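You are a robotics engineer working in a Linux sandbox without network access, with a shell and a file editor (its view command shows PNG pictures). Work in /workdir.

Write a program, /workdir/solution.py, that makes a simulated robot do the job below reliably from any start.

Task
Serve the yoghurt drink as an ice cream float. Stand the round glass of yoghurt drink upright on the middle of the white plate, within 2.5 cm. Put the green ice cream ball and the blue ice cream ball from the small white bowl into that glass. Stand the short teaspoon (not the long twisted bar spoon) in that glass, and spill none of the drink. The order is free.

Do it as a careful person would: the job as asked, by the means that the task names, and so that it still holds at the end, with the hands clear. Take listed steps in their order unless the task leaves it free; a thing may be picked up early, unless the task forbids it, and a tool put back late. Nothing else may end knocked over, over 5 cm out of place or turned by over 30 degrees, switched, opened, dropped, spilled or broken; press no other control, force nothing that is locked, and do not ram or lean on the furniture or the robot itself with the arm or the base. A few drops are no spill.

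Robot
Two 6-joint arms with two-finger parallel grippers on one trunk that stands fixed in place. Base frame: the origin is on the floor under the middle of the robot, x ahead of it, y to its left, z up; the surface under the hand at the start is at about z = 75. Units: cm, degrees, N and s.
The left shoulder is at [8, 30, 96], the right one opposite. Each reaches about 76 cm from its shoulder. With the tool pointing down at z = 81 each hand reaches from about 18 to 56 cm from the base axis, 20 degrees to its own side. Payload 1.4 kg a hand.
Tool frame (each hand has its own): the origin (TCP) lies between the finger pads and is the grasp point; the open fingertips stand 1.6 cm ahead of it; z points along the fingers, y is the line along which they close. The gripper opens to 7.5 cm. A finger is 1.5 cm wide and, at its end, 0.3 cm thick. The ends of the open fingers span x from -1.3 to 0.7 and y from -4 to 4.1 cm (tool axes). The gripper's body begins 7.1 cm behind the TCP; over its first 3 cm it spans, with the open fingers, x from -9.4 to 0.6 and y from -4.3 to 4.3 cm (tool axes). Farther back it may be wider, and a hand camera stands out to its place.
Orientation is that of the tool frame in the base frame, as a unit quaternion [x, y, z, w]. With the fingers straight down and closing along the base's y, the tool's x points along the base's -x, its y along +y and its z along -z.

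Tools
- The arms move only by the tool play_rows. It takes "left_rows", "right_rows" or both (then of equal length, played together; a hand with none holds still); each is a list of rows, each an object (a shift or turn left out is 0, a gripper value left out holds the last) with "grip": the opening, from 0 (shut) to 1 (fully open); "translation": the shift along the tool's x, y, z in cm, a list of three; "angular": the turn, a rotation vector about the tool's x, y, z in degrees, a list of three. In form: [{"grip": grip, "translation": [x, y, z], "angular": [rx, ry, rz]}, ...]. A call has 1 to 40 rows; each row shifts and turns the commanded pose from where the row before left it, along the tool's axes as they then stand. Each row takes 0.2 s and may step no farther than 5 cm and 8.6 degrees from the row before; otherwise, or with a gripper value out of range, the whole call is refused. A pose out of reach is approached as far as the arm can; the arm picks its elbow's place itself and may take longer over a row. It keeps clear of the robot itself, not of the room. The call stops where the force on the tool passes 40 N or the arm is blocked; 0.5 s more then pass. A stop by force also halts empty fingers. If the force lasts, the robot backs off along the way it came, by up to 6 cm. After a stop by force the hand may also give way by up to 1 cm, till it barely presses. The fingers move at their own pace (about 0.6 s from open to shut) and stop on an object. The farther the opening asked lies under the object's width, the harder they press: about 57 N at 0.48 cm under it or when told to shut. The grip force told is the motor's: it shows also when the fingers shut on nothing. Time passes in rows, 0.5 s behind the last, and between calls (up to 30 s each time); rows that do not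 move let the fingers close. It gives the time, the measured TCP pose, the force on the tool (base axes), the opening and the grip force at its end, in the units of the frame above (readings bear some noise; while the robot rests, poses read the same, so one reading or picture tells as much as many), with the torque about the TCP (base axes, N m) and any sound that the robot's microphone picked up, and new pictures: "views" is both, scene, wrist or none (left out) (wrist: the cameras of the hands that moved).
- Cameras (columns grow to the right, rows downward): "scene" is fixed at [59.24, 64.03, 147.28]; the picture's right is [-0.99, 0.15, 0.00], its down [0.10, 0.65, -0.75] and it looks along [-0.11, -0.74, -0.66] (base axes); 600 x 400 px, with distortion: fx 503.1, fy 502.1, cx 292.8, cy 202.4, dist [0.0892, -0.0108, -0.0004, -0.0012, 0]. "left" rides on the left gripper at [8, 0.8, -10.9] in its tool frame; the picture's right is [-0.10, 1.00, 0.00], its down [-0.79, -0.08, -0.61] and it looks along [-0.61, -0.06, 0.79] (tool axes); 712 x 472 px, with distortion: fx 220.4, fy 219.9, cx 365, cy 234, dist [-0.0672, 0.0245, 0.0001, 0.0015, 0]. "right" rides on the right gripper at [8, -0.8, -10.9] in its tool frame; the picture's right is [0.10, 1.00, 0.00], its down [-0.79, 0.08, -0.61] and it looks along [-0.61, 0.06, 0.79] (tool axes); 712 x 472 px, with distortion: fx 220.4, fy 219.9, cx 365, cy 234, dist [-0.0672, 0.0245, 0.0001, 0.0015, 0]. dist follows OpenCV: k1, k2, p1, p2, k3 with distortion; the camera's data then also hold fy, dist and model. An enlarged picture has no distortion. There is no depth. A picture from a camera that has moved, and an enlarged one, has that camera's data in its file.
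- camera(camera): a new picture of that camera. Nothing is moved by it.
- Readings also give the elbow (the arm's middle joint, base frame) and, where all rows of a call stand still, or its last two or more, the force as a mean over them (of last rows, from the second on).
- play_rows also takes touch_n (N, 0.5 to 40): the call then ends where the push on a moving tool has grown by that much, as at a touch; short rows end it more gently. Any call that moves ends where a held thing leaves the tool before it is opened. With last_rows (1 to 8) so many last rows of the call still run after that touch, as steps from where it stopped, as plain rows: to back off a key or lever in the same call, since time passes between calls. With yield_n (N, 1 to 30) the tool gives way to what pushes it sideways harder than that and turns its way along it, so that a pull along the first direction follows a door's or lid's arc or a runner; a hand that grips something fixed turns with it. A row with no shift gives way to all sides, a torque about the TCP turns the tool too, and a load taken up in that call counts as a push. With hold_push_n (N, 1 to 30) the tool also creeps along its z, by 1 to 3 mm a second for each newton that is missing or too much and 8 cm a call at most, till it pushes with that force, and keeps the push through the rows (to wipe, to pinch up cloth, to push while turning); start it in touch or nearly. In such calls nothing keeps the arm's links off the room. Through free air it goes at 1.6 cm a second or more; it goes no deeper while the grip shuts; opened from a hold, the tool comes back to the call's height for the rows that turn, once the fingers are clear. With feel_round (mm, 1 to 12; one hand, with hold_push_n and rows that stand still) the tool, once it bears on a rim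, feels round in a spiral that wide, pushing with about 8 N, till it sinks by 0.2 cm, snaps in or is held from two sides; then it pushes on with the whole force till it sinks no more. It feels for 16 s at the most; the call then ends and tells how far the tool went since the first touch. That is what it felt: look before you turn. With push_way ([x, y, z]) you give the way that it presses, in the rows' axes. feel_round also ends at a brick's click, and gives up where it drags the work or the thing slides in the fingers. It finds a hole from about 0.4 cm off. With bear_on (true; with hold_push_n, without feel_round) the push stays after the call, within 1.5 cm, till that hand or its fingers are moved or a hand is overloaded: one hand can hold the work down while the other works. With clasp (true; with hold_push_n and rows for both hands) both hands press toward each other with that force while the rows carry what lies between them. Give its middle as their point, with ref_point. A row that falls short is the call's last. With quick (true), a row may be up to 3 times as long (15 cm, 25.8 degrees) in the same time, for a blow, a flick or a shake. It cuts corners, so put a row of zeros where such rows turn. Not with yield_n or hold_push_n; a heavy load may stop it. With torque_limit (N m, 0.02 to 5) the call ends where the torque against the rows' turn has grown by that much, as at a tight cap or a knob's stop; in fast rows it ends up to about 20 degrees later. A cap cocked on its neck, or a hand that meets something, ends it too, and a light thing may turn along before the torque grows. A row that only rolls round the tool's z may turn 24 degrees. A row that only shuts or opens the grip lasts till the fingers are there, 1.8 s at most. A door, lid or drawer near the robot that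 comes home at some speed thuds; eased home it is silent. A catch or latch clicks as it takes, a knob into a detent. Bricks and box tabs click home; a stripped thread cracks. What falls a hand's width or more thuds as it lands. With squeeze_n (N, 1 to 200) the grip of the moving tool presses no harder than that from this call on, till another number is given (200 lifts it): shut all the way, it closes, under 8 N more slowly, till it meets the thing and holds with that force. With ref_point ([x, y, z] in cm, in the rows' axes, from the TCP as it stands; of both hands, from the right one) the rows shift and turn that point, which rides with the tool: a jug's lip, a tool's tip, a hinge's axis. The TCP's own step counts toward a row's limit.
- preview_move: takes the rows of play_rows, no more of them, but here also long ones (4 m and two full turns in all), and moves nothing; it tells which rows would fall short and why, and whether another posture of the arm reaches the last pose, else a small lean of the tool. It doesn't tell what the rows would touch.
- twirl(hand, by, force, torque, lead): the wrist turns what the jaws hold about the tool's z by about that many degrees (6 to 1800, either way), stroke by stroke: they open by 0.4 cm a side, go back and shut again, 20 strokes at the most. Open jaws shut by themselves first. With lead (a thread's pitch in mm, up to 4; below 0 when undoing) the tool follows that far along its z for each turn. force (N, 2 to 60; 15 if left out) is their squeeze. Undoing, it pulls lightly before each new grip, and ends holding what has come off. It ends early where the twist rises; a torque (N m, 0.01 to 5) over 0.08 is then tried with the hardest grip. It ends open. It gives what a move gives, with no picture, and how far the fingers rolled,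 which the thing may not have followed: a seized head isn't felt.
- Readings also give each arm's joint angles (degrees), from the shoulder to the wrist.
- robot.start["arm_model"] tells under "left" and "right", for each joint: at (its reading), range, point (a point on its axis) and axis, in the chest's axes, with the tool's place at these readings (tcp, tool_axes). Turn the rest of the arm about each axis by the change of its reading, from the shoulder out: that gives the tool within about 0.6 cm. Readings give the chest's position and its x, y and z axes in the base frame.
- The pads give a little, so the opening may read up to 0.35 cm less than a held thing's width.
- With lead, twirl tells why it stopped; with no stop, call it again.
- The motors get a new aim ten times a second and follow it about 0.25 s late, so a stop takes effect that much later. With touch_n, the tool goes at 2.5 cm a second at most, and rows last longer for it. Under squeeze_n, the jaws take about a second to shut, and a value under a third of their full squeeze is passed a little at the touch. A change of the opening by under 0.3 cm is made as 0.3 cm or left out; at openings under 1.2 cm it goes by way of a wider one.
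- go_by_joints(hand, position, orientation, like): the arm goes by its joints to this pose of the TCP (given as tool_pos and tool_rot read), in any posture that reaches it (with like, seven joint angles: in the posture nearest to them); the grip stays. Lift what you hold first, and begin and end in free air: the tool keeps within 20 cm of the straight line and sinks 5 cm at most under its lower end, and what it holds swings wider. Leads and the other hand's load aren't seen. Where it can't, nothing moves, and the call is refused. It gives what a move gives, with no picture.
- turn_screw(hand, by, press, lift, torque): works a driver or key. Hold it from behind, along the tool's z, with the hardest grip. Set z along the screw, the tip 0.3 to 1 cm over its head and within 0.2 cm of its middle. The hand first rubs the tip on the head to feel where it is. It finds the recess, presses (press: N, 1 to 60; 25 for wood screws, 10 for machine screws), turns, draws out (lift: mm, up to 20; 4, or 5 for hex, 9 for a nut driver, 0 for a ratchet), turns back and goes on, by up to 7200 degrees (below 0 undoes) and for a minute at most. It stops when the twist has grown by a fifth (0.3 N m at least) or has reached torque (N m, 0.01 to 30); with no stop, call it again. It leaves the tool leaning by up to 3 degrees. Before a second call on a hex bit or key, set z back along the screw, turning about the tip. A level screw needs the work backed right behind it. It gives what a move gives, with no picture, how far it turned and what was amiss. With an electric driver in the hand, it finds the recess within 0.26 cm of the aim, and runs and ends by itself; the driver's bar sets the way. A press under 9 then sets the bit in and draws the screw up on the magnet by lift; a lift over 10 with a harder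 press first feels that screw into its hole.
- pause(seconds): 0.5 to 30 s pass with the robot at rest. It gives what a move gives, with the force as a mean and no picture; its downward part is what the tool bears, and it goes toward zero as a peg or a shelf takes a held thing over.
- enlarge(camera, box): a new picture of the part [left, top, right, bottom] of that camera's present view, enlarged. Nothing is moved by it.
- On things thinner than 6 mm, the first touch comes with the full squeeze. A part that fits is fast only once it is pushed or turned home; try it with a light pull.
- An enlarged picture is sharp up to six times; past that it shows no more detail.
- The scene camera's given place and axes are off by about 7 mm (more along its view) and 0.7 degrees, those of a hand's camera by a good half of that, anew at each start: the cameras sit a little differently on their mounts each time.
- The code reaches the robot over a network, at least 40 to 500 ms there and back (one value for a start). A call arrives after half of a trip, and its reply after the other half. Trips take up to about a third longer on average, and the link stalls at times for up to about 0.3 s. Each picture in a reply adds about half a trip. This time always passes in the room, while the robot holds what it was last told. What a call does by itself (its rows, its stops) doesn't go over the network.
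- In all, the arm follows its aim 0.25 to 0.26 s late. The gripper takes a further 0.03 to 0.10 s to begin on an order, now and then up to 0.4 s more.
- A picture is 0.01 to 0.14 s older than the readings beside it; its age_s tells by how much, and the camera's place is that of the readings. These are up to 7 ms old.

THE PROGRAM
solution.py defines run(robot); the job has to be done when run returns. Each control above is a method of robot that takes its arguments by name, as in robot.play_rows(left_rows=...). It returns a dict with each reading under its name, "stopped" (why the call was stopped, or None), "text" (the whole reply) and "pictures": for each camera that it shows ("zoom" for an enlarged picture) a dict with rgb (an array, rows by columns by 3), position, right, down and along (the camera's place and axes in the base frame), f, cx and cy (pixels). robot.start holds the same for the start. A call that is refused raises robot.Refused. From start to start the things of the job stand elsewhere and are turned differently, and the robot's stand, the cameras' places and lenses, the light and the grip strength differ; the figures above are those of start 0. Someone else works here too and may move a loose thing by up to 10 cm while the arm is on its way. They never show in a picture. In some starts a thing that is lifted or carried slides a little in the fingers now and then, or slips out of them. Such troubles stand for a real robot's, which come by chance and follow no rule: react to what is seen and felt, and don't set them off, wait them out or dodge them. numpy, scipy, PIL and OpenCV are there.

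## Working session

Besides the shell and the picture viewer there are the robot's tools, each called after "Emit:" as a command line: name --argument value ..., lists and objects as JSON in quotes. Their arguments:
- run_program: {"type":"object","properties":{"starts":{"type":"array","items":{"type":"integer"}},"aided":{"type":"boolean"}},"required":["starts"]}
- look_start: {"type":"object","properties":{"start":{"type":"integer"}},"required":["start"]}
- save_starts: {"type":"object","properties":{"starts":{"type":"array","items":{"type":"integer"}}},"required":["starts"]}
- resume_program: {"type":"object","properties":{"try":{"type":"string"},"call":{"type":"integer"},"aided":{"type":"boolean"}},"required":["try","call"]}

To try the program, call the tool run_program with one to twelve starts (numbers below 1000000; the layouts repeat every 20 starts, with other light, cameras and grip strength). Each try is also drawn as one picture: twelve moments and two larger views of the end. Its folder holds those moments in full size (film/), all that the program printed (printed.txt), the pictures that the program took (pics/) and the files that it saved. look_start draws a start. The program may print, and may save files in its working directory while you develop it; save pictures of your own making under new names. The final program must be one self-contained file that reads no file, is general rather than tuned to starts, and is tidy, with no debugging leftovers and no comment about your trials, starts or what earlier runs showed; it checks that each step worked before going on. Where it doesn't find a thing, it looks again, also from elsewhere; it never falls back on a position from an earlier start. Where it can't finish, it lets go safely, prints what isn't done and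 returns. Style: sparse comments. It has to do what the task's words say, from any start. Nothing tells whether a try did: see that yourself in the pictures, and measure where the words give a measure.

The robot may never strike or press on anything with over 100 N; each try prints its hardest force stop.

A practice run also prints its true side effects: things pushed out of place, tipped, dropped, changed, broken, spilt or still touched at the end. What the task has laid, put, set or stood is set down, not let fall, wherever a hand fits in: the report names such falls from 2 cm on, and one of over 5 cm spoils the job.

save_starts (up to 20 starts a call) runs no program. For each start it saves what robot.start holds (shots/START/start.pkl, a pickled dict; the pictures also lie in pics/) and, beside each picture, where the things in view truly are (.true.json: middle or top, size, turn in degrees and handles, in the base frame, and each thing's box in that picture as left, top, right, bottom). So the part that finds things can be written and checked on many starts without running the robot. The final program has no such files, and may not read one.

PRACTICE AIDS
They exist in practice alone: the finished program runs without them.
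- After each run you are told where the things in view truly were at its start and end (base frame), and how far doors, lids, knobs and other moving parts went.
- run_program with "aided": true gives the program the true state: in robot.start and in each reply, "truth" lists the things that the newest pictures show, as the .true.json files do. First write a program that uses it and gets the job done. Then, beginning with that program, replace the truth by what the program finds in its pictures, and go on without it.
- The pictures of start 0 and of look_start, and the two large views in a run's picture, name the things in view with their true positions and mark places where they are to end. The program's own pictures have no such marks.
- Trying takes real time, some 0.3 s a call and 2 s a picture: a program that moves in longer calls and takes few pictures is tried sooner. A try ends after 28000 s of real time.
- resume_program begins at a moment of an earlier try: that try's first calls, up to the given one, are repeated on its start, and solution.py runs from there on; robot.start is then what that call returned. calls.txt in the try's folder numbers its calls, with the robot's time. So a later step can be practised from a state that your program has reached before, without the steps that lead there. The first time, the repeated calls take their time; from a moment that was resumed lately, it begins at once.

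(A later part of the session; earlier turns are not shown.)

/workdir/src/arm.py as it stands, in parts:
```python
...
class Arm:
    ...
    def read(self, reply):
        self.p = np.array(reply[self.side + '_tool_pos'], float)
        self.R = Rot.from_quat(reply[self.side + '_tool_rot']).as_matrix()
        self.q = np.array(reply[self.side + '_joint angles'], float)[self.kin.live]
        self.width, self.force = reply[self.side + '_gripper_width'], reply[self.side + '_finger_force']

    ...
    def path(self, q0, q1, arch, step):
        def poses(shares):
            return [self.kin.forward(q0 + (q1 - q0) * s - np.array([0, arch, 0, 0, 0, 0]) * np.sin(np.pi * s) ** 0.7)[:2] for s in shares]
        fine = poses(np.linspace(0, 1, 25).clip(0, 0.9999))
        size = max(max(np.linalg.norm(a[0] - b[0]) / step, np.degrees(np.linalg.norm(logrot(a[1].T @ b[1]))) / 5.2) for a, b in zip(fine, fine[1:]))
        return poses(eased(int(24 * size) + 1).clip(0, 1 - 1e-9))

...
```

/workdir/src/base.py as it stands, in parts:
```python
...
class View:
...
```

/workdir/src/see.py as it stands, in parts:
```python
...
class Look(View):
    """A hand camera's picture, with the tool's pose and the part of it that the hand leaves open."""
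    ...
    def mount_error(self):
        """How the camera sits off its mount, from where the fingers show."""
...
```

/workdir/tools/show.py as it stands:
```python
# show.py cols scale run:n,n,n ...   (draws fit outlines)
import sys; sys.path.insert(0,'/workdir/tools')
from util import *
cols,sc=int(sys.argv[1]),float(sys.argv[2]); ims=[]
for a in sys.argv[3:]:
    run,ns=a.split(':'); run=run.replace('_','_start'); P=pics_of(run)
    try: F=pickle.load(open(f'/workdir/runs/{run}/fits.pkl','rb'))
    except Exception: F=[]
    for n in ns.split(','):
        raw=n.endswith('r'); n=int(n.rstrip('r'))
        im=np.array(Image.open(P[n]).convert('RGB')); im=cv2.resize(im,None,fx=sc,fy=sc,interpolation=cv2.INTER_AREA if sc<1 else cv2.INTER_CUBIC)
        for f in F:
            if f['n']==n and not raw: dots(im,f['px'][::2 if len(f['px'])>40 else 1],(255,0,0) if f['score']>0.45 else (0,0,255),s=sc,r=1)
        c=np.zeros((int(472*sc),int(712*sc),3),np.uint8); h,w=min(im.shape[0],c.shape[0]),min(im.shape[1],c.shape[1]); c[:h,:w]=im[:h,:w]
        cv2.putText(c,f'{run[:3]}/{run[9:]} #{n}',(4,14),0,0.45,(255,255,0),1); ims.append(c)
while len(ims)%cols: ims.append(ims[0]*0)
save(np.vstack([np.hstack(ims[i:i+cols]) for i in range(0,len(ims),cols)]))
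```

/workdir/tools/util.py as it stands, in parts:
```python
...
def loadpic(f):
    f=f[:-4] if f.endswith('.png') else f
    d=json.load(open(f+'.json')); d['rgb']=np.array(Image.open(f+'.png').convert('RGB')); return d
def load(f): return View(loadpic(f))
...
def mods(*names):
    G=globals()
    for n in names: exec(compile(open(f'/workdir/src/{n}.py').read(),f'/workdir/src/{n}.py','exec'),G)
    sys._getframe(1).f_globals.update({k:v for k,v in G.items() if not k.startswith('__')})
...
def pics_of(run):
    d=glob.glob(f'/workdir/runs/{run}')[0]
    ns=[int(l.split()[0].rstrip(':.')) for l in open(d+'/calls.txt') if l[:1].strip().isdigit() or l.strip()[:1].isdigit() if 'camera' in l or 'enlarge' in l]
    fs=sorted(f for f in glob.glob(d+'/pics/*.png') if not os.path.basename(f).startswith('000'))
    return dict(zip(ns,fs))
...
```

```bash
cd /workdir; cat tools/lg.sh; grep -n -E "trouble|guess|ball grasp|at ball" runs/041_start117/moves.txt | cut -c1-190; grep -n -E "trouble|guess|survey|spoon" runs/041_start114/moves.txt | cut -c1-170
```

```text
#!/bin/bash
# lg.sh run from to [all]
f=runs/$1/moves.txt
awk -v a=$2 -v b=$3 -v all=$4 '{n=-1; if ($1==".") n=$2; else {n=$1; gsub(/\[/,"",n)}; n=n+0; if (n>=a && n<=b && (all=="all" || $1!=".")) print}' $f | sed -e 's/; the commanded pose is now the measured one.*//' -e 's/  */ /g' | cut -c1-${W:-190}
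70:[52 97s] ball grasp right 0.2 z [ 0.  0. -1.] x [-0.41 -0.91  0.  ] tilt 0.0
82:[59 111s] at ball [-0.08 -0.07  0.81]
87:[63 116s] at ball [-0.2   0.    0.08]
97:[72 128s] trouble the green ball was missed
103:[75 133s] ball grasp right 0.34 z [ 0.13  0.23 -0.97] x [-0.47 -0.84 -0.26] tilt 0.0
117:[83 150s] at ball [-0.01  0.04  0.51]
121:[86 153s] at ball [-0.03  0.08  0.13]
131:[95 166s] trouble the blue ball was missed
137:[98 171s] ball grasp right 0.75 z [ 0.08  0.04 -1.  ] x [-0.89 -0.45 -0.09] tilt 0.0
150:[106 185s] at ball [ 0.09 -0.01  0.66]
154:[109 189s] at ball [0.06 0.02 0.12]
164:[118 201s] trouble the green ball was missed
170:[121 206s] ball grasp right -0.59 z [ 0.06  0.25 -0.97] x [-0.05 -0.97 -0.25] tilt -0.04
184:[129 223s] at ball [ 0.03 -0.03  0.67]
189:[133 228s] at ball [ 0.07  0.01 -0.04]
220:[155 264s] ball grasp right 0.59 z [ 0.  0. -1.] x [ 0.11 -0.99  0.  ] tilt 0.0
231:[163 280s] at ball [-0.01 -0.06  0.66]
235:[166 284s] at ball [-0.06 -0.12  0.16]
245:[175 297s] trouble the green ball was missed
250:[178 304s] ball grasp right 0.54 z [ 0.  0. -1.] x [-0.37  0.93  0.  ] tilt 0.0
261:[186 320s] at ball [-0.08  0.01  0.64]
265:[189 324s] at ball [0.05 0.08 0.12]
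291:[209 362s] guess spoon False 0.74 [32.2 26. ] d=[0.9 0.9]
309:[226 407s] trouble the left arm halted: stopped in row 7 (left hand): the held thing left the tool; the commanded pose is now the measured one
319:[235 431s] trouble the teaspoon is not where it was
4:[4 8s] survey plate 1.06 [28.4 -4.6] d=[ 1.  -0.3]
5:[4 8s] survey bowl 0.94 [ 34.8 -28.8] d=[0.8 0.2]
6:[4 8s] survey glass 1.27 [ 70.6 -10.6] d=[0.4 0.3]
7:[4 8s] survey plate 0.39 [34.6 -4.8] d=[ 7.2 -0.5]
8:[4 8s] survey bowl 0.52 [70.4 53. ] d=[36.4 82. ]
9:[4 8s] survey glass 1.27 [ 70.6 -10.6] d=[0.4 0.3]
164:[118 179s] guess spoon False 0.64 [ 71.6 -43. ] d=[ 47.4 -58.3]
167:[121 191s] fit spoon [ 64.01 -48.72  75.  ] 90 score 0.28 d=[ 39.81 -64.02   0.  ] -118 tcp [ 61.88 -41.29  89.63]
168:[121 191s] fit spoon [ 69.76 -43.47  75.  ] 180 score 0.25 d=[ 45.56 -58.77   0.  ] -28 tcp [ 61.88 -41.29  89.63]
169:[121 191s] fit spoon [ 65.51 -38.47  75.  ] -108 score 0.2 d=[ 41.31 -53.77   0.  ] 44 tcp [ 61.88 -41.29  89.63]
170:[121 191s] guess spoon False 0.49 [74.8 49.8] d=[50.6 34.5]
173:[124 199s] guess spoon False 0.64 [ 71.6 -43. ] d=[ 47.4 -58.3]
175:[126 209s] fit spoon [ 63.76 -48.97  75.  ] 90 score 0.29 d=[ 39.56 -64.27   0.  ] -118 tcp [ 61.77 -41.12  89.73]
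176:[126 209s] fit spoon [ 69.51 -43.72  75.  ] 180 score 0.24 d=[ 45.31 -59.02   0.  ] -28 tcp [ 61.77 -41.12  89.73]
177:[126 209s] fit spoon [ 65.26 -38.34  75.  ] -108 score 0.2 d=[ 41.06 -53.64   0.  ] 44 tcp [ 61.77 -41.12  89.73]
178:[126 209s] guess spoon False 0.63 [25.8 14.6] d=[ 1.6 -0.7]
183:[131 224s] fit spoon [24.34 16.38 75.  ] -150 score 0.75 d=[0.14 1.08 0.  ] 2 tcp [23.92 17.88 91.52]
186:[135 233s] fit spoon [23.96 15.88 75.  ] -152 score 0.76 d=[-0.24  0.58  0.  ] 0 tcp [27.55 18.34 86.72]
187:[135 233s] spoon plan left (-3.9, 15, 1, 0) False True
189:[137 236s] fit spoon [24.41 17.46 75.  ] -155 score 0.0 d=[-8.49  5.36  0.1 ] -6 tcp [27.51 17.56 80.47]
190:[137 236s] fit spoon [11.16  3.08 75.  ] -146 score 0.0 d=[-21.74  -9.02   0.1 ] 3 tcp [27.51 17.56 80.47]
191:[137 236s] fit spoon [11.16  9.08 75.  ] -158 score 0.0 d=[-21.74  -3.02   0.1 ] -9 tcp [27.51 17.56 80.47]
192:[137 236s] trouble the teaspoon is not where it was
195:[140 244s] fit spoon [32.96 13.76 75.  ] -150 score 0.6 d=[0.06 1.66 0.1 ] -1 tcp [22.41 19.03 91.59]
198:[144 254s] fit spoon [32.84 12.88 75.  ] -152 score 0.75 d=[-0.06  0.78  0.1 ] -3 tcp [33.5  13.75 86.85]
199:[144 254s] spoon plan left (-1, 0, 1, 0) True (array([28.84, 12.88, 75.  ]), array([-0.98,  0.22,  0.  ]))
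201:[146 258s] fit spoon [32.79 12.83 75.  ] -153 score 0.63 d=[-0.11  0.73  0.1 ] -4 tcp [33.28 13.28 80.32]
209:[153 266s] spoon touch [-0.07  0.1  -0.1 ]
228:[172 293s] fit spoon [28.46 12.01 75.  ] -174 score 0.67 d=[-0.04  0.51  0.4 ] 2 tcp [26.13 14.85 91.53]
231:[176 302s] fit spoon [28.46 11.88 75.  ] -177 score 0.79 d=[-0.04  0.38  0.4 ] -1 tcp [32.47 12.46 86.74]
232:[176 302s] spoon plan left (-3.9, 25, 1, 0) False True
234:[178 305s] fit spoon [28.41 11.83 75.  ] -179 score 0.79 d=[-0.09  0.33  0.4 ] -3 tcp [32.69 12.12 80.62]
241:[184 312s] spoon touch [-0.03 -0.07  0.24]
247:[189 326s]    TRUE spoon [25.6, 2.1, 94.2] yaw 127.0 tilt 97 [87.2, 101.2]
252:[192 330s]    TRUE spoon [26.4, -0.9, 93.8] yaw 126.0 tilt 98 [86.9, 100.8]
262:[201 342s]    TRUE spoon [27.9, -4.9, 89.4] yaw 126.0 tilt 97 [82.4, 96.4]
269:[207 350s] spoon in [-0.01 -0.04  0.35]
270:[208 350s]    TRUE spoon [27.4, -4.2, 83.3] yaw 126.0 tilt 97 [76.3, 90.3]
276:[213 358s] afloat [0.83, 0.6] ['blue', 'glass', 'green', 'spoon']
```

```bash
cd /workdir && W=200 tools/lg.sh 041_start117 52 137 all | grep -v "fit bowl"
```

```text
[52 97s] fit green [ 32.76 -17.21 77.66] tilt [0. 0.] score 0.82 0.74 d=[-0.24 -1.21 0.96] tcp [ 30.61 -16.43 89.55]
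[52 97s] fit blue [ 34.63 -13.32 77.65] tilt [0. 0.] score 0.73 0.77 d=[-0.37 -1.32 0.95] tcp [ 30.61 -16.43 89.55]
[52 97s] ball grasp right 0.2 z [ 0. 0. -1.] x [-0.41 -0.91 0. ] tilt 0.0
 . 53 r n=8 p=[ 32.63 -17.53 88.57] lag=[-0.09 -0.23 0.01] [ 0.2 -0.4 -0.5] F=[-2.8, -2.2, 0.2] w=3.6 0.1 
[54 101s] fit green [ 33.06 -17.18 77.6 ] tilt [0. 0.] score 0.88 0.67 d=[ 0.06 -1.18 0.9 ] tcp [ 32.53 -17.61 88.57]
[54 101s] fit blue [ 34.99 -13.29 77.61] tilt [0. 0.] score 0.73 0.73 d=[-0.01 -1.29 0.91] tcp [ 32.53 -17.61 88.57]
 . 55 r n=6 p=[ 33.28 -16.97 82.22] lag=[0.17 0.06 0.53] [ 0.4 -0.7 -0.3] F=[-0.2, -0.1, 1.5] w=3.6 0.0 
[56 105s] fit green [ 32.92 -16.9 77.7 ] tilt [0. 0.] score 0.82 0.69 d=[-0.08 -0.9 1. ] tcp [ 33.2 -17.03 82.22]
[56 105s] fit blue [ 34.85 -12.95 77.68] tilt [0. 0.] score 0.59 0.64 d=[-0.15 -0.95 0.98] tcp [ 33.2 -17.03 82.22]
 . 57 r n=5 p=[ 33.07 -17.01 80.16] lag=[0.35 0.05 0.49] [ 0.4 -0.7 -0.2] F=[-1.0, -0.3, 3.4] w=3.6 0.1 
 . 58 r n=2 p=[ 32.93 -16.98 79.83] lag=[0.32 0.08 0.46] [ 0.6 -0.7 -0.1] F=[0.6, -0.8, 1.2] w=3.6 0.1 
 . 59 r n=2 p=[ 32.81 -17.07 79.41] lag=[ 0.23 -0. 0.34] [ 0.5 -0.5 -0.1] F=[1.1, -0.1, 1.6] w=3.6 0.0 
[59 111s] at ball [-0.08 -0.07 0.81]
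 . 60 r n=2 p=[ 32.76 -16.99 79.41] lag=[0.18 0.08 0.34] [ 0.4 -0.6 0. ] F=[-0.3, -0.5, 2.6] w=2.9 0.1 
 . 61 r n=1 p=[ 32.83 -16.94 79.17] lag=[0.25 0.13 0.35] [ 0.4 -0.7 0. ] F=[-0.4, -0.8, 1.7] w=2.9 0.0 
 . 62 r n=1 p=[ 32.76 -17.01 78.91] lag=[0.22 0.09 0.34] [ 0.4 -0.7 0. ] F=[0.7, -0.1, 1.7] w=2.9 0.0 
 . 63 r n=1 p=[ 32.69 -17. 78.68] lag=[0.15 0.09 0.36] [ 0.3 -0.5 0. ] F=[-1.1, -1.3, 2.0] w=2.9 0.0 
[63 116s] at ball [-0.2 0. 0.08]
 . 64 r n=1 p=[ 32.67 -17.01 78.65] lag=[0.13 0.08 0.33] [ 0.3 -0.5 0. ] F=[-1.1, -1.0, 1.3] w=2.6 0.0 
 . 65 r n=3 p=[ 32.66 -17.02 78.63] lag=[0.12 0.07 0.31] [ 0.2 -0.4 0. ] F=[-0.8, -1.5, 1.3] w=2.2 0.0 
 . 66 r n=1 p=[ 32.67 -17.01 78.6 ] lag=[0.13 0.08 0.28] [ 0.2 -0.4 0. ] F=[-1.4, -1.8, 1.0] w=2.9 0.1 
 . 67 r n=1 p=[ 32.66 -17.01 78.59] lag=[0.12 0.08 0.27] [ 0.2 -0.4 0. ] F=[-1.2, -1.8, 1.8] w=2.5 0.0 
 . 68 r n=3 p=[ 32.66 -17. 78.59] lag=[0.12 0.09 0.27] [ 0.2 -0.4 0. ] F=[-0.9, -1.8, 2.5] w=2.4 0.0 
 . 69 r n=1 p=[ 32.66 -17. 78.58] lag=[0.12 0.09 0.26] [ 0.2 -0.4 0. ] F=[-1.0, -1.4, 1.4] w=2.9 0.0 
 . 70 r n=1 p=[ 32.65 -17. 78.58] lag=[0.11 0.09 0.26] [ 0.2 -0.4 0. ] F=[-1.3, -1.8, 1.4] w=2.5 0.0 
 . 71 r n=3 p=[ 32.62 -17.02 78.51] lag=[0.08 0.07 0.19] [ 0.1 -0.2 0. ] F=[-0.8, -1.3, 2.0] w=2.4 0.2 
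 . 72 r n=1 p=[ 32.7 -17. 78.49] lag=[0.16 0.09 0.17] [ 0.3 -0.5 -0.1] F=[0.8, -0.1, 0.4] w=2.9 0.0 
[72 128s] trouble the green ball was missed
 . 73 r n=10 p=[ 32.37 -17.22 87.42] lag=[-0.17 -0.13 -0.41] [-0.2 0.5 0. ] F=[0.3, -0.1, -2.7] w=2.9 0.0 
 . 74 r n=8 p=[ 31.25 -16.3 90.55] lag=[-0.02 0.12 -0.11] [-0.4 0.6 0.4] F=[2.6, 2.9, 1.5] w=7.5 0.0 
[75 133s] fit green [ 33.3 -15.99 77.34] tilt [0. 0.] score 0.82 0.77 d=[-0.2 -0.79 0.64] tcp [ 31.2 -16.3 90.55]
[75 133s] fit blue [ 34.84 -12.92 77.35] tilt [0. 0.] score 0.77 0.73 d=[-0.16 -0.92 0.65] tcp [ 31.2 -16.3 90.55]
[75 133s] ball grasp right 0.34 z [ 0.13 0.23 -0.97] x [-0.47 -0.84 -0.26] tilt 0.0
 . 76 r n=7 p=[ 34.36 -13.5 88.26] lag=[-0.31 -0.29 0.06] [-0.1 -0.1 -0.7] F=[-2.0, -1.5, 0.1] w=3.6 0.1 
[77 138s] fit green [ 32.91 -16.03 77.38] tilt [0. 0.] score 0.76 0.76 d=[-0.59 -0.83 0.68] tcp [ 34.28 -13.56 88.23]
[77 138s] fit blue [ 34.51 -13.01 77.39] tilt [0. 0.] score 0.73 0.68 d=[-0.49 -1.01 0.69] tcp [ 34.28 -13.56 88.23]
 . 78 r n=6 p=[ 34.92 -13.05 81.84] lag=[ 0.23 -0.04 0.47] [ 0.2 -0.7 -0.5] F=[0.6, 0.0, 1.3] w=3.6 0.1 
[79 142s] fit green [ 33.08 -16.01 77.32] tilt [0. 0.] score 0.65 0.74 d=[-0.42 -0.81 0.62] tcp [ 34.78 -13.12 81.76]
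[79 142s] fit blue [ 34.6 -13.14 77.31] tilt [0. 0.] score 0.58 0.68 d=[-0.4 -1.14 0.61] tcp [ 34.78 -13.12 81.76]
 . 80 r n=5 p=[ 34.5 -13.16 79.82] lag=[0.33 0. 0.52] [ 0.2 -0.7 -0.2] F=[0.0, -0.6, 2.3] w=3.6 0.0 
 . 81 r n=2 p=[ 34.46 -13.14 79.48] lag=[0.36 0.05 0.48] [ 0.2 -0.7 -0.2] F=[0.6, 1.1, 2.0] w=3.6 0.1 
 . 82 r n=2 p=[ 34.35 -13.2 79.07] lag=[0.28 0.02 0.37] [ 0.2 -0.5 -0.2] F=[-0.6, -0.2, 2.1] w=3.6 0.0 
 . 83 r n=2 p=[ 34.38 -13.16 78.67] lag=[0.29 0.06 0.27] [ 0.2 -0.6 -0.1] F=[1.5, -0.4, 2.4] w=3.6 0.1 
[83 150s] at ball [-0.01 0.04 0.51]
 . 84 r n=2 p=[ 34.33 -13.19 78.62] lag=[0.24 0.03 0.22] [ 0.1 -0.5 -0.2] F=[-1.2, -1.3, 1.9] w=2.9 0.1 
 . 85 r n=1 p=[ 34.31 -13.22 78.44] lag=[0.22 0. 0.29] [ 0. -0.4 -0.2] F=[-0.7, 0.4, 1.9] w=2.9 0.0 
 . 86 r n=1 p=[ 34.36 -13.12 78.29] lag=[0.26 0.09 0.39] [ 0.2 -0.6 -0.2] F=[1.2, -0.4, 3.2] w=2.9 0.0 
[86 153s] at ball [-0.03 0.08 0.13]
 . 87 r n=1 p=[ 34.32 -13.13 78.23] lag=[0.22 0.08 0.33] [ 0. -0.4 -0.2] F=[-0.9, -1.1, 1.1] w=2.6 0.0 
 . 88 r n=3 p=[ 34.36 -13.11 78.15] lag=[0.26 0.1 0.25] [ 0.2 -0.7 -0.2] F=[-1.7, -0.9, 0.9] w=2.2 0.1 
 . 89 r n=1 p=[ 34.32 -13.11 78.12] lag=[0.22 0.1 0.22] [ 0.2 -0.6 -0.1] F=[-0.4, -1.7, 0.8] w=2.9 0.0 
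 . 90 r n=1 p=[ 34.27 -13.12 78.14] lag=[0.17 0.09 0.24] [ 0. -0.4 -0.1] F=[-1.5, -1.3, 0.5] w=2.5 0.2 
 . 91 r n=3 p=[ 34.25 -13.13 78.07] lag=[0.15 0.08 0.17] [ 0.2 -0.5 -0.1] F=[0.6, 0.2, 0.9] w=2.4 0.1 
 . 92 r n=1 p=[ 34.12 -13.21 78.03] lag=[ 0.02 -0. 0.13] [-0.1 -0.2 -0.1] F=[-0.4, -0.5, 0.3] w=2.9 0.0 
 . 93 r n=1 p=[ 34.12 -13.2 78.03] lag=[0.02 0.01 0.13] [-0.1 -0.2 -0.1] F=[-1.0, -0.8, 0.4] w=2.5 0.0 
 . 94 r n=3 p=[ 34.11 -13.2 78.03] lag=[0.01 0.01 0.13] [-0.1 -0.2 -0.1] F=[-0.1, -0.9, 0.2] w=2.4 0.0 
 . 95 r n=1 p=[ 34.11 -13.19 78.03] lag=[0.01 0.02 0.13] [-0.1 -0.2 -0.1] F=[-0.6, -1.6, 0.1] w=2.9 0.0 
[95 166s] trouble the blue ball was missed
 . 96 r n=10 p=[ 33.86 -13.37 87.25] lag=[-0.24 -0.16 -0.62] [-0.5 0.5 -0.1] F=[0.5, -1.1, -1.8] w=2.9 0.1 
 . 97 r n=7 p=[ 31.05 -16.08 90.18] lag=[ 0.16 0.27 -0.1 ] [ 0.1 -0.2 0.5] F=[3.7, 2.9, -0.1] w=7.45 0.0 
[98 171s] fit green [ 33.28 -16.07 77.24] tilt [0. 0.] score 0.8 0.74 d=[-0.22 -0.87 0.54] tcp [ 30.99 -16.12 90.17]
[98 171s] fit blue [ 34.89 -12.6 77.24] tilt [0. 0.] score 0.8 0.77 d=[-0.21 -1. 0.54] tcp [ 30.99 -16.12 90.17]
[98 171s] ball grasp right 0.75 z [ 0.08 0.04 -1. ] x [-0.89 -0.45 -0.09] tilt 0.0
 . 99 r n=2 p=[ 32.85 -16.21 88.28] lag=[-0.27 -0.06 0.16] [ 0.2 -0.4 0.1] F=[-6.7, -2.8, -1.1] w=3.55 0.1 
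[100 175s] fit green [ 32.82 -15.99 77.45] tilt [0. 0.] score 0.8 0.74 d=[-0.68 -0.79 0.75] tcp [ 32.88 -16.21 88.29]
[100 175s] fit blue [ 34.4 -12.55 77.45] tilt [0. 0.] score 0.8 0.75 d=[-0.7 -0.95 0.75] tcp [ 32.88 -16.21 88.29]
 . 101 r n=6 p=[ 33.19 -15.89 81.8 ] lag=[0.23 0.15 0.42] [ 0.4 -0.8 0.1] F=[0.4, -0.6, 3.0] w=3.55 0.1 
[102 178s] fit green [ 32.89 -15.82 77.56] tilt [0. 0.] score 0.76 0.68 d=[-0.61 -0.62 0.86] tcp [ 33.14 -15.89 81.8 ]
[102 178s] fit blue [ 34.78 -12.89 77.59] tilt [0. 0.] score 0.09 0.33 d=[-0.32 -1.29 0.89] tcp [ 33.14 -15.89 81.8 ]
 . 103 r n=4 p=[ 32.73 -16.03 80.06] lag=[0.23 0.05 0.43] [ 0.4 -0.8 0. ] F=[0.3, -0.9, 2.3] w=3.55 0.0 
 . 104 r n=2 p=[ 32.83 -16. 79.67] lag=[0.32 0.02 0.34] [ 0.4 -0.8 0. ] F=[0.2, -1.1, 2.3] w=3.55 0.0 
 . 105 r n=2 p=[ 32.74 -15.95 79.34] lag=[0.29 0.03 0.31] [ 0.4 -0.7 0. ] F=[-0.5, -0.8, 2.5] w=3.55 0.0 
 . 106 r n=2 p=[ 32.83 -15.94 79.11] lag=[0.38 0.03 0.38] [ 0.5 -0.8 0. ] F=[1.4, 1.4, 1.6] w=3.55 0.0 
[106 185s] at ball [ 0.09 -0.01 0.66]
 . 107 r n=2 p=[ 32.81 -15.94 79.06] lag=[0.36 0.03 0.33] [ 0.5 -0.7 0. ] F=[-0.4, -1.3, 1.5] w=2.85 0.1 
 . 108 r n=1 p=[ 32.76 -15.94 78.8 ] lag=[0.31 0.03 0.32] [ 0.5 -0.7 0. ] F=[0.7, -0.1, 1.9] w=2.85 0.0 
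 . 109 r n=1 p=[ 32.8 -15.91 78.57] lag=[0.32 0.06 0.34] [ 0.5 -0.7 0. ] F=[0.5, -0.2, 1.4] w=2.85 0.1 
[109 189s] at ball [0.06 0.02 0.12]
 . 110 r n=1 p=[ 32.64 -15.92 78.51] lag=[0.16 0.05 0.28] [ 0.2 -0.6 0.1] F=[0.3, 0.4, 0.9] w=2.55 0.1 
 . 111 r n=3 p=[ 32.61 -15.98 78.49] lag=[ 0.13 -0.01 0.26] [ 0.2 -0.4 0. ] F=[-1.4, -1.5, 1.2] w=2.15 0.0 
 . 112 r n=1 p=[ 32.6 -15.96 78.48] lag=[0.12 0.01 0.25] [-0. -0.4 0.1] F=[-1.2, -1.2, 1.9] w=2.85 0.0 
 . 113 r n=1 p=[ 32.62 -15.88 78.46] lag=[0.14 0.09 0.23] [ 0.3 -0.6 0. ] F=[-0.6, -0.2, 1.6] w=2.45 0.1 
 . 114 r n=3 p=[ 32.62 -15.89 78.46] lag=[0.14 0.08 0.23] [ 0.3 -0.6 0. ] F=[0.3, -0.1, 1.3] w=2.15 0.1 
 . 115 r n=1 p=[ 32.58 -15.95 78.46] lag=[0.1 0.02 0.23] [ 0.2 -0.4 -0.1] F=[-1.1, -0.6, 1.1] w=2.85 0.0 
 . 116 r n=1 p=[ 32.57 -15.93 78.46] lag=[0.09 0.04 0.23] [ 0.1 -0.4 0. ] F=[-1.8, -0.8, 1.3] w=2.45 0.1 
 . 117 r n=3 p=[ 32.57 -15.98 78.41] lag=[ 0.09 -0.01 0.18] [ 0.2 -0.4 -0.1] F=[-1.5, -0.5, 0.9] w=2.35 0.0 
 . 118 r n=1 p=[ 32.56 -15.96 78.41] lag=[0.08 0.01 0.18] [ 0.1 -0.5 -0.1] F=[-0.6, -0.1, 0.8] w=2.85 0.1 
[118 201s] trouble the green ball was missed
 . 119 r n=10 p=[ 32.26 -16.08 87.28] lag=[-0.22 -0.11 -0.54] [-0.6 0.7 -0. ] F=[0.4, 0.5, -4.0] w=2.85 0.2 
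 . 120 r n=2 p=[ 31.09 -16.2 90.46] lag=[ 0.29 0.11 -0.1 ] [-0.1 0.1 -0.5] F=[3.7, 0.8, 0.2] w=7.5 0.1 
[121 206s] fit green [ 33.72 -15.62 77.35] tilt [0. 0.] score 0.78 0.74 d=[-0.48 -0.62 0.65] tcp [ 31.03 -16.21 90.47]
[121 206s] fit blue [ 34.51 -12.21 77.35] tilt [0. 0.] score 0.78 0.76 d=[-0.59 -0.61 0.65] tcp [ 31.03 -16.21 90.47]
[121 206s] ball grasp right -0.59 z [ 0.06 0.25 -0.97] x [-0.05 -0.97 -0.25] tilt -0.04
 . 122 r n=12 p=[ 34.22 -12.8 88.25] lag=[-0.23 -0.26 0.05] [-0.3 -0.1 -0.8] F=[-3.0, -2.2, -0.7] w=3.6 0.0 
[123 211s] fit green [ 33.93 -15.93 77.46] tilt [0. 0.] score 0.79 0.75 d=[-0.27 -0.93 0.76] tcp [ 34.12 -12.89 88.26]
[123 211s] fit blue [ 34.77 -12.58 77.46] tilt [0. 0.] score 0.74 0.66 d=[-0.33 -0.98 0.76] tcp [ 34.12 -12.89 88.26]
 . 124 r n=6 p=[ 35.19 -12.53 81.83] lag=[0.21 0.12 0.38] [ 0.2 -0.8 -0.3] F=[0.3, 0.7, 2.5] w=3.6 0.1 
[125 215s] fit green [ 34.31 -16.12 77.51] tilt [0. 0.] score 0.65 0.73 d=[ 0.11 -1.12 0.81] tcp [ 35.08 -12.61 81.83]
[125 215s] fit blue [ 35.19 -12.84 77.52] tilt [0. 0.] score 0.66 0.67 d=[ 0.09 -1.24 0.82] tcp [ 35.08 -12.61 81.83]
 . 126 r n=4 p=[ 35.15 -13.16 79.98] lag=[0.23 0.12 0.39] [-0. -0.8 -0.3] F=[-0.8, 0.8, 2.3] w=3.6 0.1 
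 . 127 r n=2 p=[ 35.1 -13.24 79.76] lag=[0.2 0.03 0.47] [-0.1 -0.9 -0.4] F=[-0.6, 1.2, 1.9] w=3.6 0.0 
 . 128 r n=2 p=[ 35.09 -13.23 79.46] lag=[ 0.18 -0.01 0.47] [-0.1 -0.7 -0.4] F=[-0.5, -0.3, 2.3] w=3.6 0.0 
 . 129 r n=2 p=[ 35.15 -13.18 79.04] lag=[ 0.22 -0. 0.35] [-0.1 -0.7 -0.4] F=[-0.5, -0.9, 2.2] w=3.6 0.0 
[129 223s] at ball [ 0.03 -0.03 0.67]
 . 130 r n=2 p=[ 35.13 -13.18 79. ] lag=[ 0.2 -0. 0.31] [-0.1 -0.7 -0.2] F=[-1.9, -0.1, 0.5] w=2.9 0.0 
 . 131 r n=1 p=[ 35.14 -13.14 78.81] lag=[0.21 0.04 0.37] [ 0.2 -0.8 -0.1] F=[0.6, -0.4, 1.1] w=2.9 0.1 
 . 132 r n=1 p=[ 35.23 -13.15 78.65] lag=[0.3 0.05 0.46] [ 0.1 -0.9 -0.1] F=[-0.2, 0.5, 3.1] w=2.9 0.0 
 . 133 r n=1 p=[ 35.19 -13.14 78.33] lag=[0.32 0.08 0.39] [ 0.1 -0.9 -0.1] F=[-0.6, 1.7, 3.2] w=2.9 0.0 
[133 228s] at ball [ 0.07 0.01 -0.04]
 . 134 r n=1 p=[ 35.13 -13.1 78.32] lag=[0.26 0.12 0.38] [ 0.2 -0.8 -0.1] F=[-1.2, 0.8, 1.1] w=2.6 0.1 
 . 135 r n=3 p=[ 35.13 -13.14 78.32] lag=[0.26 0.08 0.38] [ 0.2 -0.8 -0.1] F=[-1.4, -1.2, 0.9] w=2.2 0.1 
 . 136 r n=1 p=[ 35.16 -13.15 78.3 ] lag=[0.29 0.07 0.36] [-0. -0.8 -0.1] F=[-2.0, -0.9, 0.3] w=2.9 0.0 
 . 137 r n=1 p=[ 35.16 -13.15 78.29] lag=[0.29 0.07 0.35] [-0. -0.8 -0.1] F=[-1.6, -0.4, 1.4] w=2.5 0.0 
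```

```bash
cd /workdir && python3 tools/show.py 3 0.8 041_117:56,74,80,97,103,120,126,160,183
```

```text
Traceback (most recent call last):
  File "/workdir/tools/show.py", line 11, in <module>
    im=np.array(Image.open(P[n]).convert('RGB')); im=cv2.resize(im,None,fx=sc,fy=sc,interpolation=cv2.INTER_AREA if sc<1 else cv2.INTER_CUBIC)
                           ~^^^
KeyError: 74
```

```bash
cd /workdir && cat > /tmp/pin.py <<'E'
import glob,re,os
for d in sorted(glob.glob('/workdir/runs/03[4-8]_start*')+glob.glob('/workdir/runs/04[1-9]_start*')):
    if not os.path.exists(d+'/moves.txt'): continue
    L=open(d+'/moves.txt').read().split('\n'); out=[]; k=0
    for i,l in enumerate(L):
        if 'at ball' in l:
            k+=1
            if 'at ball' in ''.join(L[max(0,i-8):i]) :
                dz=l.split()[-1].rstrip(']') or l.split()[-2]; seq=[]
                for m in L[i+1:i+12]:
                    g=re.search(r'n=(\d+) .* w=([\d.]+) ([\d.]+)',m)
                    if not g or int(g[1])>3: break
                    if g[1]=='3': seq.append(f'{g[2]}/{g[3]}')
                out.append(f'[{dz}] '+' '.join(seq))
    print(os.path.basename(d),' | '.join(out))
E
python3 /tmp/pin.py; python3 tools/show.py 3 0.8 041_117:56,79,102,125; python3 - <<'E'
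import sys; sys.path.insert(0,'/workdir/tools')
from util import *
mods('base','find','fit','see')
st=pickle.load(open('/workdir/shots/0/start.pkl','rb')); side='right'
R=Rot.from_quat(st[side+'_tool_rot']).as_matrix(); p=np.array(st[side+'_tool_pos'])
v=View(st['pictures'][side]); mount={'p':R.T@(v.p-p),'R':R.T@v.R,'error':np.zeros(4)}
for run in ('041_start117','041_start114','041_start112','038_start42','038_start41','038_start40'):
    pic=loadpic(f'/workdir/runs/{run}/pics/000_{side}')
    print(run,Look(pic,mount,7.5).mount_error(),pic['f'])
E
```

```text
034_start43 [-0.03] 2.2/0.8 | [-0.06] 2.17/0.7
034_start44 [0.12] 2.31/0.8 | [0.14] 2.18/0.7 | [0.47] 2.17/0.5 2.37/3.0 | [0.18] 2.3/0.7
034_start45 [-0.07] 2.21/0.2 2.21/1.0 | [0.19] 2.27/0.6 2.13/1.7
034_start46 [0.06] 2.23/1.2 | [0.07] 2.3/0.8
034_start47 [0.14] 2.33/0.8 | [-0.02] 2.2/1.2
034_start49 [0.09] 2.21/1.4 | [0.08] 2.31/0.5 2.21/0.5 2.18/1.1
035_start44 
035_start46 
036_start48 [0.16] 2.2/0.9 | [0.] 2.25/0.7
036_start50 [0.12] 2.3/0.4 2.22/0.8 | [0.06] 2.21/0.6
036_start51 [0.09] 2.3/0.6 2.15/1.6 | [-0.06] 2.3/0.4 2.23/1.4
036_start53 [0.16] 2.22/1.2 | [0.12] 2.28/0.5 2.15/1.6
036_start55 [0.12] 2.22/0.6 | [0.19] 2.26/0.9
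036_start56 [0.13] 2.22/1.1 | [0.2] 2.21/1.0
037_start53 
038_start40 [0.01] 2.2/0.7 | [0.03] 2.27/0.2 2.2/0.8
038_start41 [0.13] 2.3/0.2 2.22/1.5 | [0.14] 2.18/1.0
038_start42 [0.03] 2.3/0.1 2.16/1.5 | [0.14] 2.2/0.2 2.11/0.1 2.1/0.0 | [0.05] 2.3/0.0 2.31/4.1 2.21/0.1 | [0.04] 2.21/0.9
038_start52 [0.06] 2.23/0.9 | [0.17] 2.17/1.3
038_start54 [0.12] 2.22/0.5 2.18/0.7 | [0.09] 2.22/0.4 2.18/1.5
038_start57 [0.15] 2.2/1.0 | [0.06] 2.28/0.4 2.2/1.5
038_start58 [0.06] 2.21/0.7 | [-0.02] 2.3/0.5 2.21/0.7
038_start59 [0.16] 2.27/0.7 | [0.16] 2.2/1.0
041_start112 [0.09] 2.19/4.0 | [0.04] 2.3/0.3 2.14/0.9
041_start114 [-0.02] 2.31/0.4 2.16/1.4 | [0.08] 2.18/1.1
041_start117 [0.08] 2.2/0.0 2.4/0.0 2.4/0.2 | [0.13] 2.2/0.1 2.4/0.1 2.4/0.0 | [0.12] 2.15/0.0 2.15/0.1 2.35/0.0 | [-0.04] 2.2/0.1 2.15/1.6 | [0.16] 2.2/0.1 2.4/0.0 2.4/0.1 | [0.12] 2.2/0.7
041_start117 (array([-0.21, -0.03, -0.06, -0.  ]), 0.4643756664411088) 220.4
041_start114 (array([-0.36,  0.29, -0.26,  0.  ]), 0.9327193585876374) 220.4
041_start112 (array([-0.01,  0.09, -0.32,  0.01]), 0.9504502691011999) 220.4
038_start42 (array([ 0.12,  0.45, -0.06, -0.  ]), 0.4818257492928375) 220.4
038_start41 (array([-0.15,  0.15, -0.18,  0.  ]), 0.9396861813686194) 220.4
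038_start40 (array([-0.51,  0.19,  0.04,  0.01]), 0.9231035078834311) 220.4
```

View /tmp/a.png

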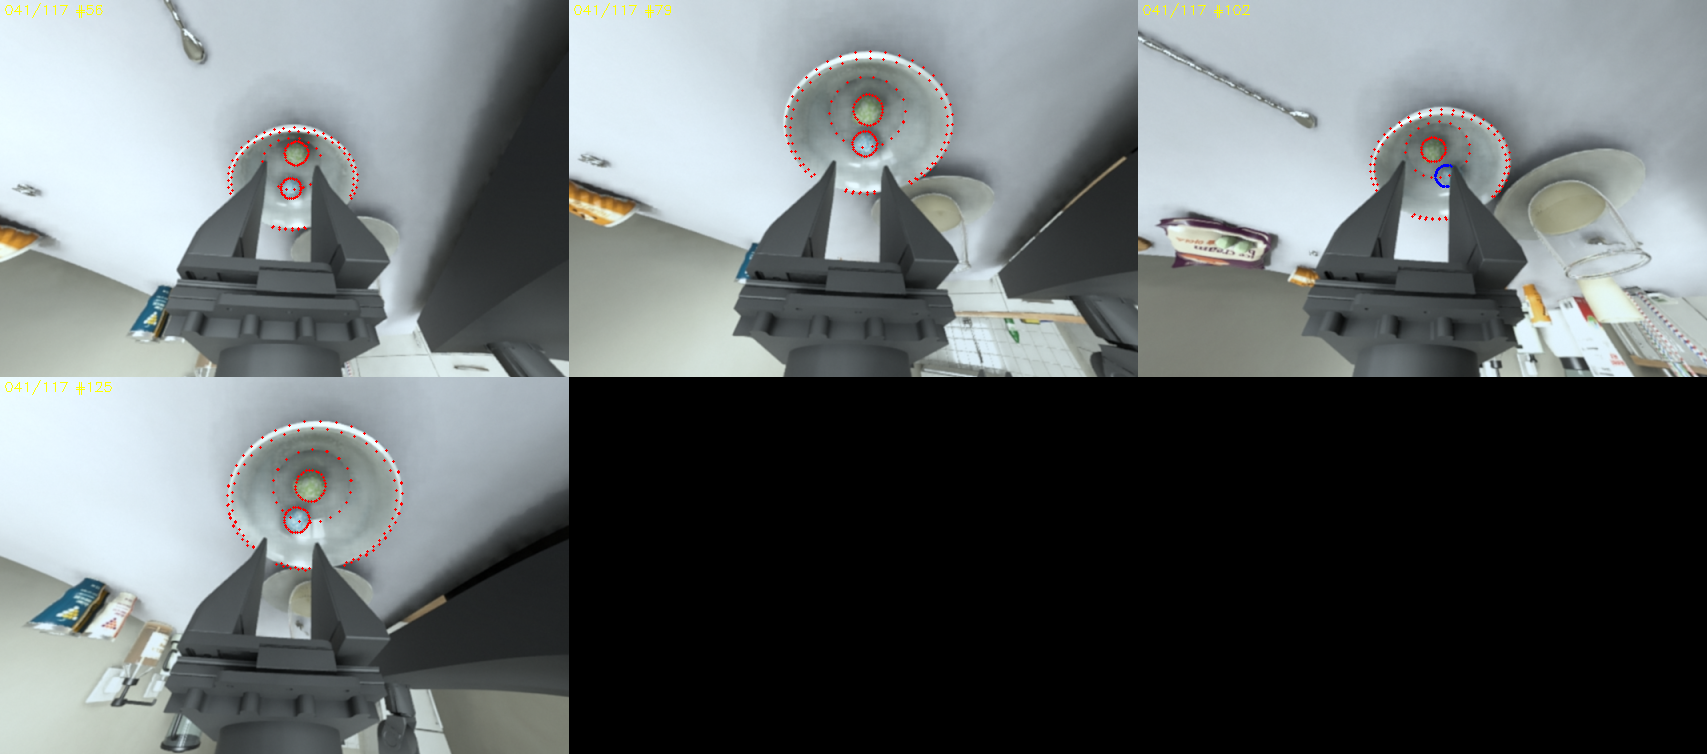

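```bash
cd /workdir && cat > /tmp/m117.py <<'E'
import sys; sys.path.insert(0,'/workdir/tools')
from util import *
mods('base','find','fit','see')
st=pickle.load(open('/workdir/shots/0/start.pkl','rb')); side='right'
R=Rot.from_quat(st[side+'_tool_rot']).as_matrix(); p=np.array(st[side+'_tool_pos'])
v=View(st['pictures'][side]); mount={'p':R.T@(v.p-p),'R':R.T@v.R,'error':np.zeros(4)}
for run in ('041_start117','038_start42'):
    P=pics_of(run); F={f['n']:f for f in pickle.load(open(f'/workdir/runs/{run}/fits.pkl','rb'))}
    for n,f in P.items():
        if 'right' in f and n in F and n<135 and F[n]['width']<7.6 and not 5<F[n]['width']<7.4:
            e,s=Look(loadpic(f),mount,F[n]['width']).mount_error(); used=F[n]['tool'].T@(F[n]['p']-F[n]['tcp'])-mount['p']
            print(run,n,F[n]['width'],e,round(s,2),'used',used)
E
python3 /tmp/m117.py
cat > solution.py <<'E'
def run(robot):
    r = robot.camera(camera='right')
    print(r['text'][:300])
    for t in r.get('truth', []):
        if 'ball' in t['name'] or 'bowl' in t['name']: print(t)
    robot.enlarge(camera='right', box=[300, 150, 440, 250])
    r = robot.camera(camera='scene')
E
```

```text
041_start117 52 7.5 [-0.23 -0.02 -0.05 -0.  ] 0.44 used [-0.2  -0.07 -0.07]
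041_start117 54 3.6 [-0.75  0.34  0.64 -0.  ] 0.72 used [-0.2  -0.07 -0.07]
041_start117 56 3.6 [-0.76  0.34  0.65 -0.  ] 0.71 used [-0.2  -0.07 -0.07]
041_start117 75 7.5 [-0.23 -0.02 -0.05 -0.  ] 0.45 used [-0.2  -0.07 -0.07]
041_start117 77 3.6 [-0.76  0.34  0.7  -0.  ] 0.81 used [-0.2  -0.07 -0.07]
041_start117 79 3.6 [-0.75  0.34  0.67 -0.  ] 0.81 used [-0.2  -0.07 -0.07]
041_start117 98 7.45 [-0.23 -0.02 -0.03 -0.  ] 0.45 used [-0.2  -0.07 -0.07]
041_start117 100 3.55 [-0.78  0.34  0.73 -0.  ] 0.84 used [-0.2  -0.07 -0.07]
041_start117 102 3.55 [-0.63  0.35  0.38  0.  ] 0.58 used [-0.2  -0.07 -0.07]
041_start117 121 7.5 [-0.23 -0.02 -0.04 -0.  ] 0.45 used [-0.2  -0.07 -0.07]
041_start117 123 3.6 [-0.72  0.35  0.58 -0.  ] 0.74 used [-0.2  -0.07 -0.07]
041_start117 125 3.6 [-0.75  0.34  0.66 -0.  ] 0.8 used [-0.2  -0.07 -0.07]
038_start42 7 7.5 [ 0.12  0.45 -0.05 -0.  ] 0.5 used [ 0.14  0.41 -0.09]
038_start42 9 7.5 [ 0.12  0.45 -0.05 -0.  ] 0.47 used [ 0.14  0.41 -0.09]
038_start42 11 7.5 [ 0.11  0.45 -0.03 -0.  ] 0.46 used [ 0.14  0.41 -0.09]
038_start42 13 7.5 [ 0.12  0.45 -0.05 -0.  ] 0.39 used [ 0.14  0.41 -0.09]
038_start42 15 7.5 [ 0.18  0.43 -0.12  0.  ] 0.35 used [ 0.14  0.41 -0.09]
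038_start42 51 7.5 [ 0.13  0.44 -0.07 -0.  ] 0.49 used [ 0.14  0.41 -0.09]
038_start42 53 7.5 [-0.42  0.75  0.86  0.  ] 0.93 used [ 0.14  0.41 -0.09]
038_start42 55 3.6 [-0.44  0.76  0.83  0.  ] 0.86 used [ 0.14  0.41 -0.09]
038_start42 57 3.6 [-0.44  0.76  0.83  0.  ] 0.81 used [ 0.14  0.41 -0.09]
038_start42 73 2.16 [-0.39  0.75  0.72  0.  ] 0.8 used [ 0.14  0.41 -0.09]
038_start42 76 2.16 [-0.39  0.75  0.72  0.  ] 0.8 used [ 0.14  0.41 -0.09]
038_start42 78 2.16 [-0.23  0.72  0.42 -0.  ] 0.66 used [ 0.14  0.41 -0.09]
038_start42 82 7.5 [ 0.13  0.44 -0.07 -0.  ] 0.49 used [ 0.14  0.41 -0.09]
038_start42 84 7.5 [-0.42  0.75  0.86  0.  ] 0.93 used [ 0.14  0.41 -0.09]
038_start42 86 3.6 [-0.44  0.76  0.83  0.  ] 0.89 used [ 0.14  0.41 -0.09]
038_start42 88 3.6 [-0.44  0.76  0.85  0.  ] 0.89 used [ 0.14  0.41 -0.09]
038_start42 107 7.5 [-0.42  0.75  0.86  0.  ] 0.93 used [ 0.14  0.41 -0.09]
038_start42 109 3.6 [-0.43  0.76  0.83  0.  ] 0.9 used [ 0.14  0.41 -0.09]
038_start42 111 3.6 [-0.44  0.76  0.85  0.  ] 0.9 used [ 0.14  0.41 -0.09]
038_start42 131 7.5 [-0.42  0.75  0.86  0.  ] 0.94 used [ 0.14  0.41 -0.09]
038_start42 133 3.6 [-0.43  0.76  0.84  0.  ] 0.86 used [ 0.14  0.41 -0.09]
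```

Emit:
resume_program --try "041_start117" --call 65 --aided true

```text
start 117: the program ran to its end; ended at 120 s after 3 calls; force stops 0; side effects: none; picture: runs/042_start117/film.png
truly, at the start (base frame, cm): round glass middle [70.2, 4.1, 79.6], turned -90.0 degrees; side plate middle [31.0, 3.1, 76.0], turned 80.0 degrees; green ice cream ball middle [33.0, -16.0, 76.7], turned -90.0 degrees; blue ice cream ball middle [35.0, -12.0, 76.7], turned -90.0 degrees; teaspoon middle [31.3, 25.1, 75.7], turned -70.0 degrees; glass top [70.2, 4.1, 75.4], turned -90.0 degrees; small bowl middle [34.0, -14.0, 77.3], turned -90.0 degrees; mug middle [42.0, 44.5, 79.7], turned 110.0 degrees; paper straw middle [42.2, 63.1, 85.8], turned -84.0 degrees; tall glass middle [44.0, 55.0, 82.5], turned -90.0 degrees; paper straw middle [43.5, 63.5, 85.8], turned -50.0 degrees; paper straw middle [44.2, 64.1, 85.8], turned -37.0 degrees; paper straw middle [39.5, 68.0, 85.8], turned 145.0 degrees; paper straw middle [44.7, 64.9, 85.8], turned -26.0 degrees; paper straw middle [40.2, 68.6, 85.8], turned 134.0 degrees; paper straw middle [44.8, 67.1, 85.8], turned 15.0 degrees
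truly, at the end (base frame, cm): round glass middle [30.9, 2.8, 80.2], turned -136.0 degrees; side plate middle [31.0, 3.1, 76.0], turned 80.0 degrees; green ice cream ball middle [33.5, -15.2, 76.7], turned -83.0 degrees; blue ice cream ball middle [35.0, -12.0, 76.7], turned -90.0 degrees; teaspoon middle [31.3, 25.1, 75.7], turned -70.0 degrees; glass top [30.9, 2.8, 76.0], turned -136.0 degrees; small bowl middle [34.0, -14.0, 77.3], turned -90.0 degrees; bar spoon middle [38.0, -40.0, 75.4], turned -90.0 degrees; paper straw middle [39.5, 68.0, 85.8], turned 145.0 degrees; paper straw middle [40.2, 68.6, 85.8], turned 134.0 degrees; tall glass middle [44.0, 55.0, 82.5], turned -90.0 degrees; mug middle [42.0, 44.5, 79.7], turned 110.0 degrees; paper straw middle [44.8, 67.1, 85.8], turned 15.0 degrees; paper straw middle [44.2, 68.2, 85.8], turned 48.0 degrees; pint glass middle [41.9, 66.1, 82.5], turned -90.0 degrees; crumpled foil lid middle [67.1, -21.1, 75.4], turned -88.0 degrees
taken
{'name': 'green ice cream ball', 'centre': [33.5, -15.2, 76.7], 'size': [2.4, 2.4, 2.4], 'yaw': -83.0, 'tilt': 45, 'foot_top_z': [74.7, 78.6]}
{'name': 'blue ice cream ball', 'centre': [35.0, -12.0, 76.7], 'size': [2.4, 2.4, 2.4], 'yaw': -90.0, 'tilt': 0, 'foot_top_z': [75.5, 77.9]}
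{'name': 'small bowl', 'centre': [34.0, -14.0, 77.3], 'size': [11.6, 11.6, 4.7], 'yaw': -90.0, 'tilt': 0, 'foot_top_z': [75.0, 79.7]}
```

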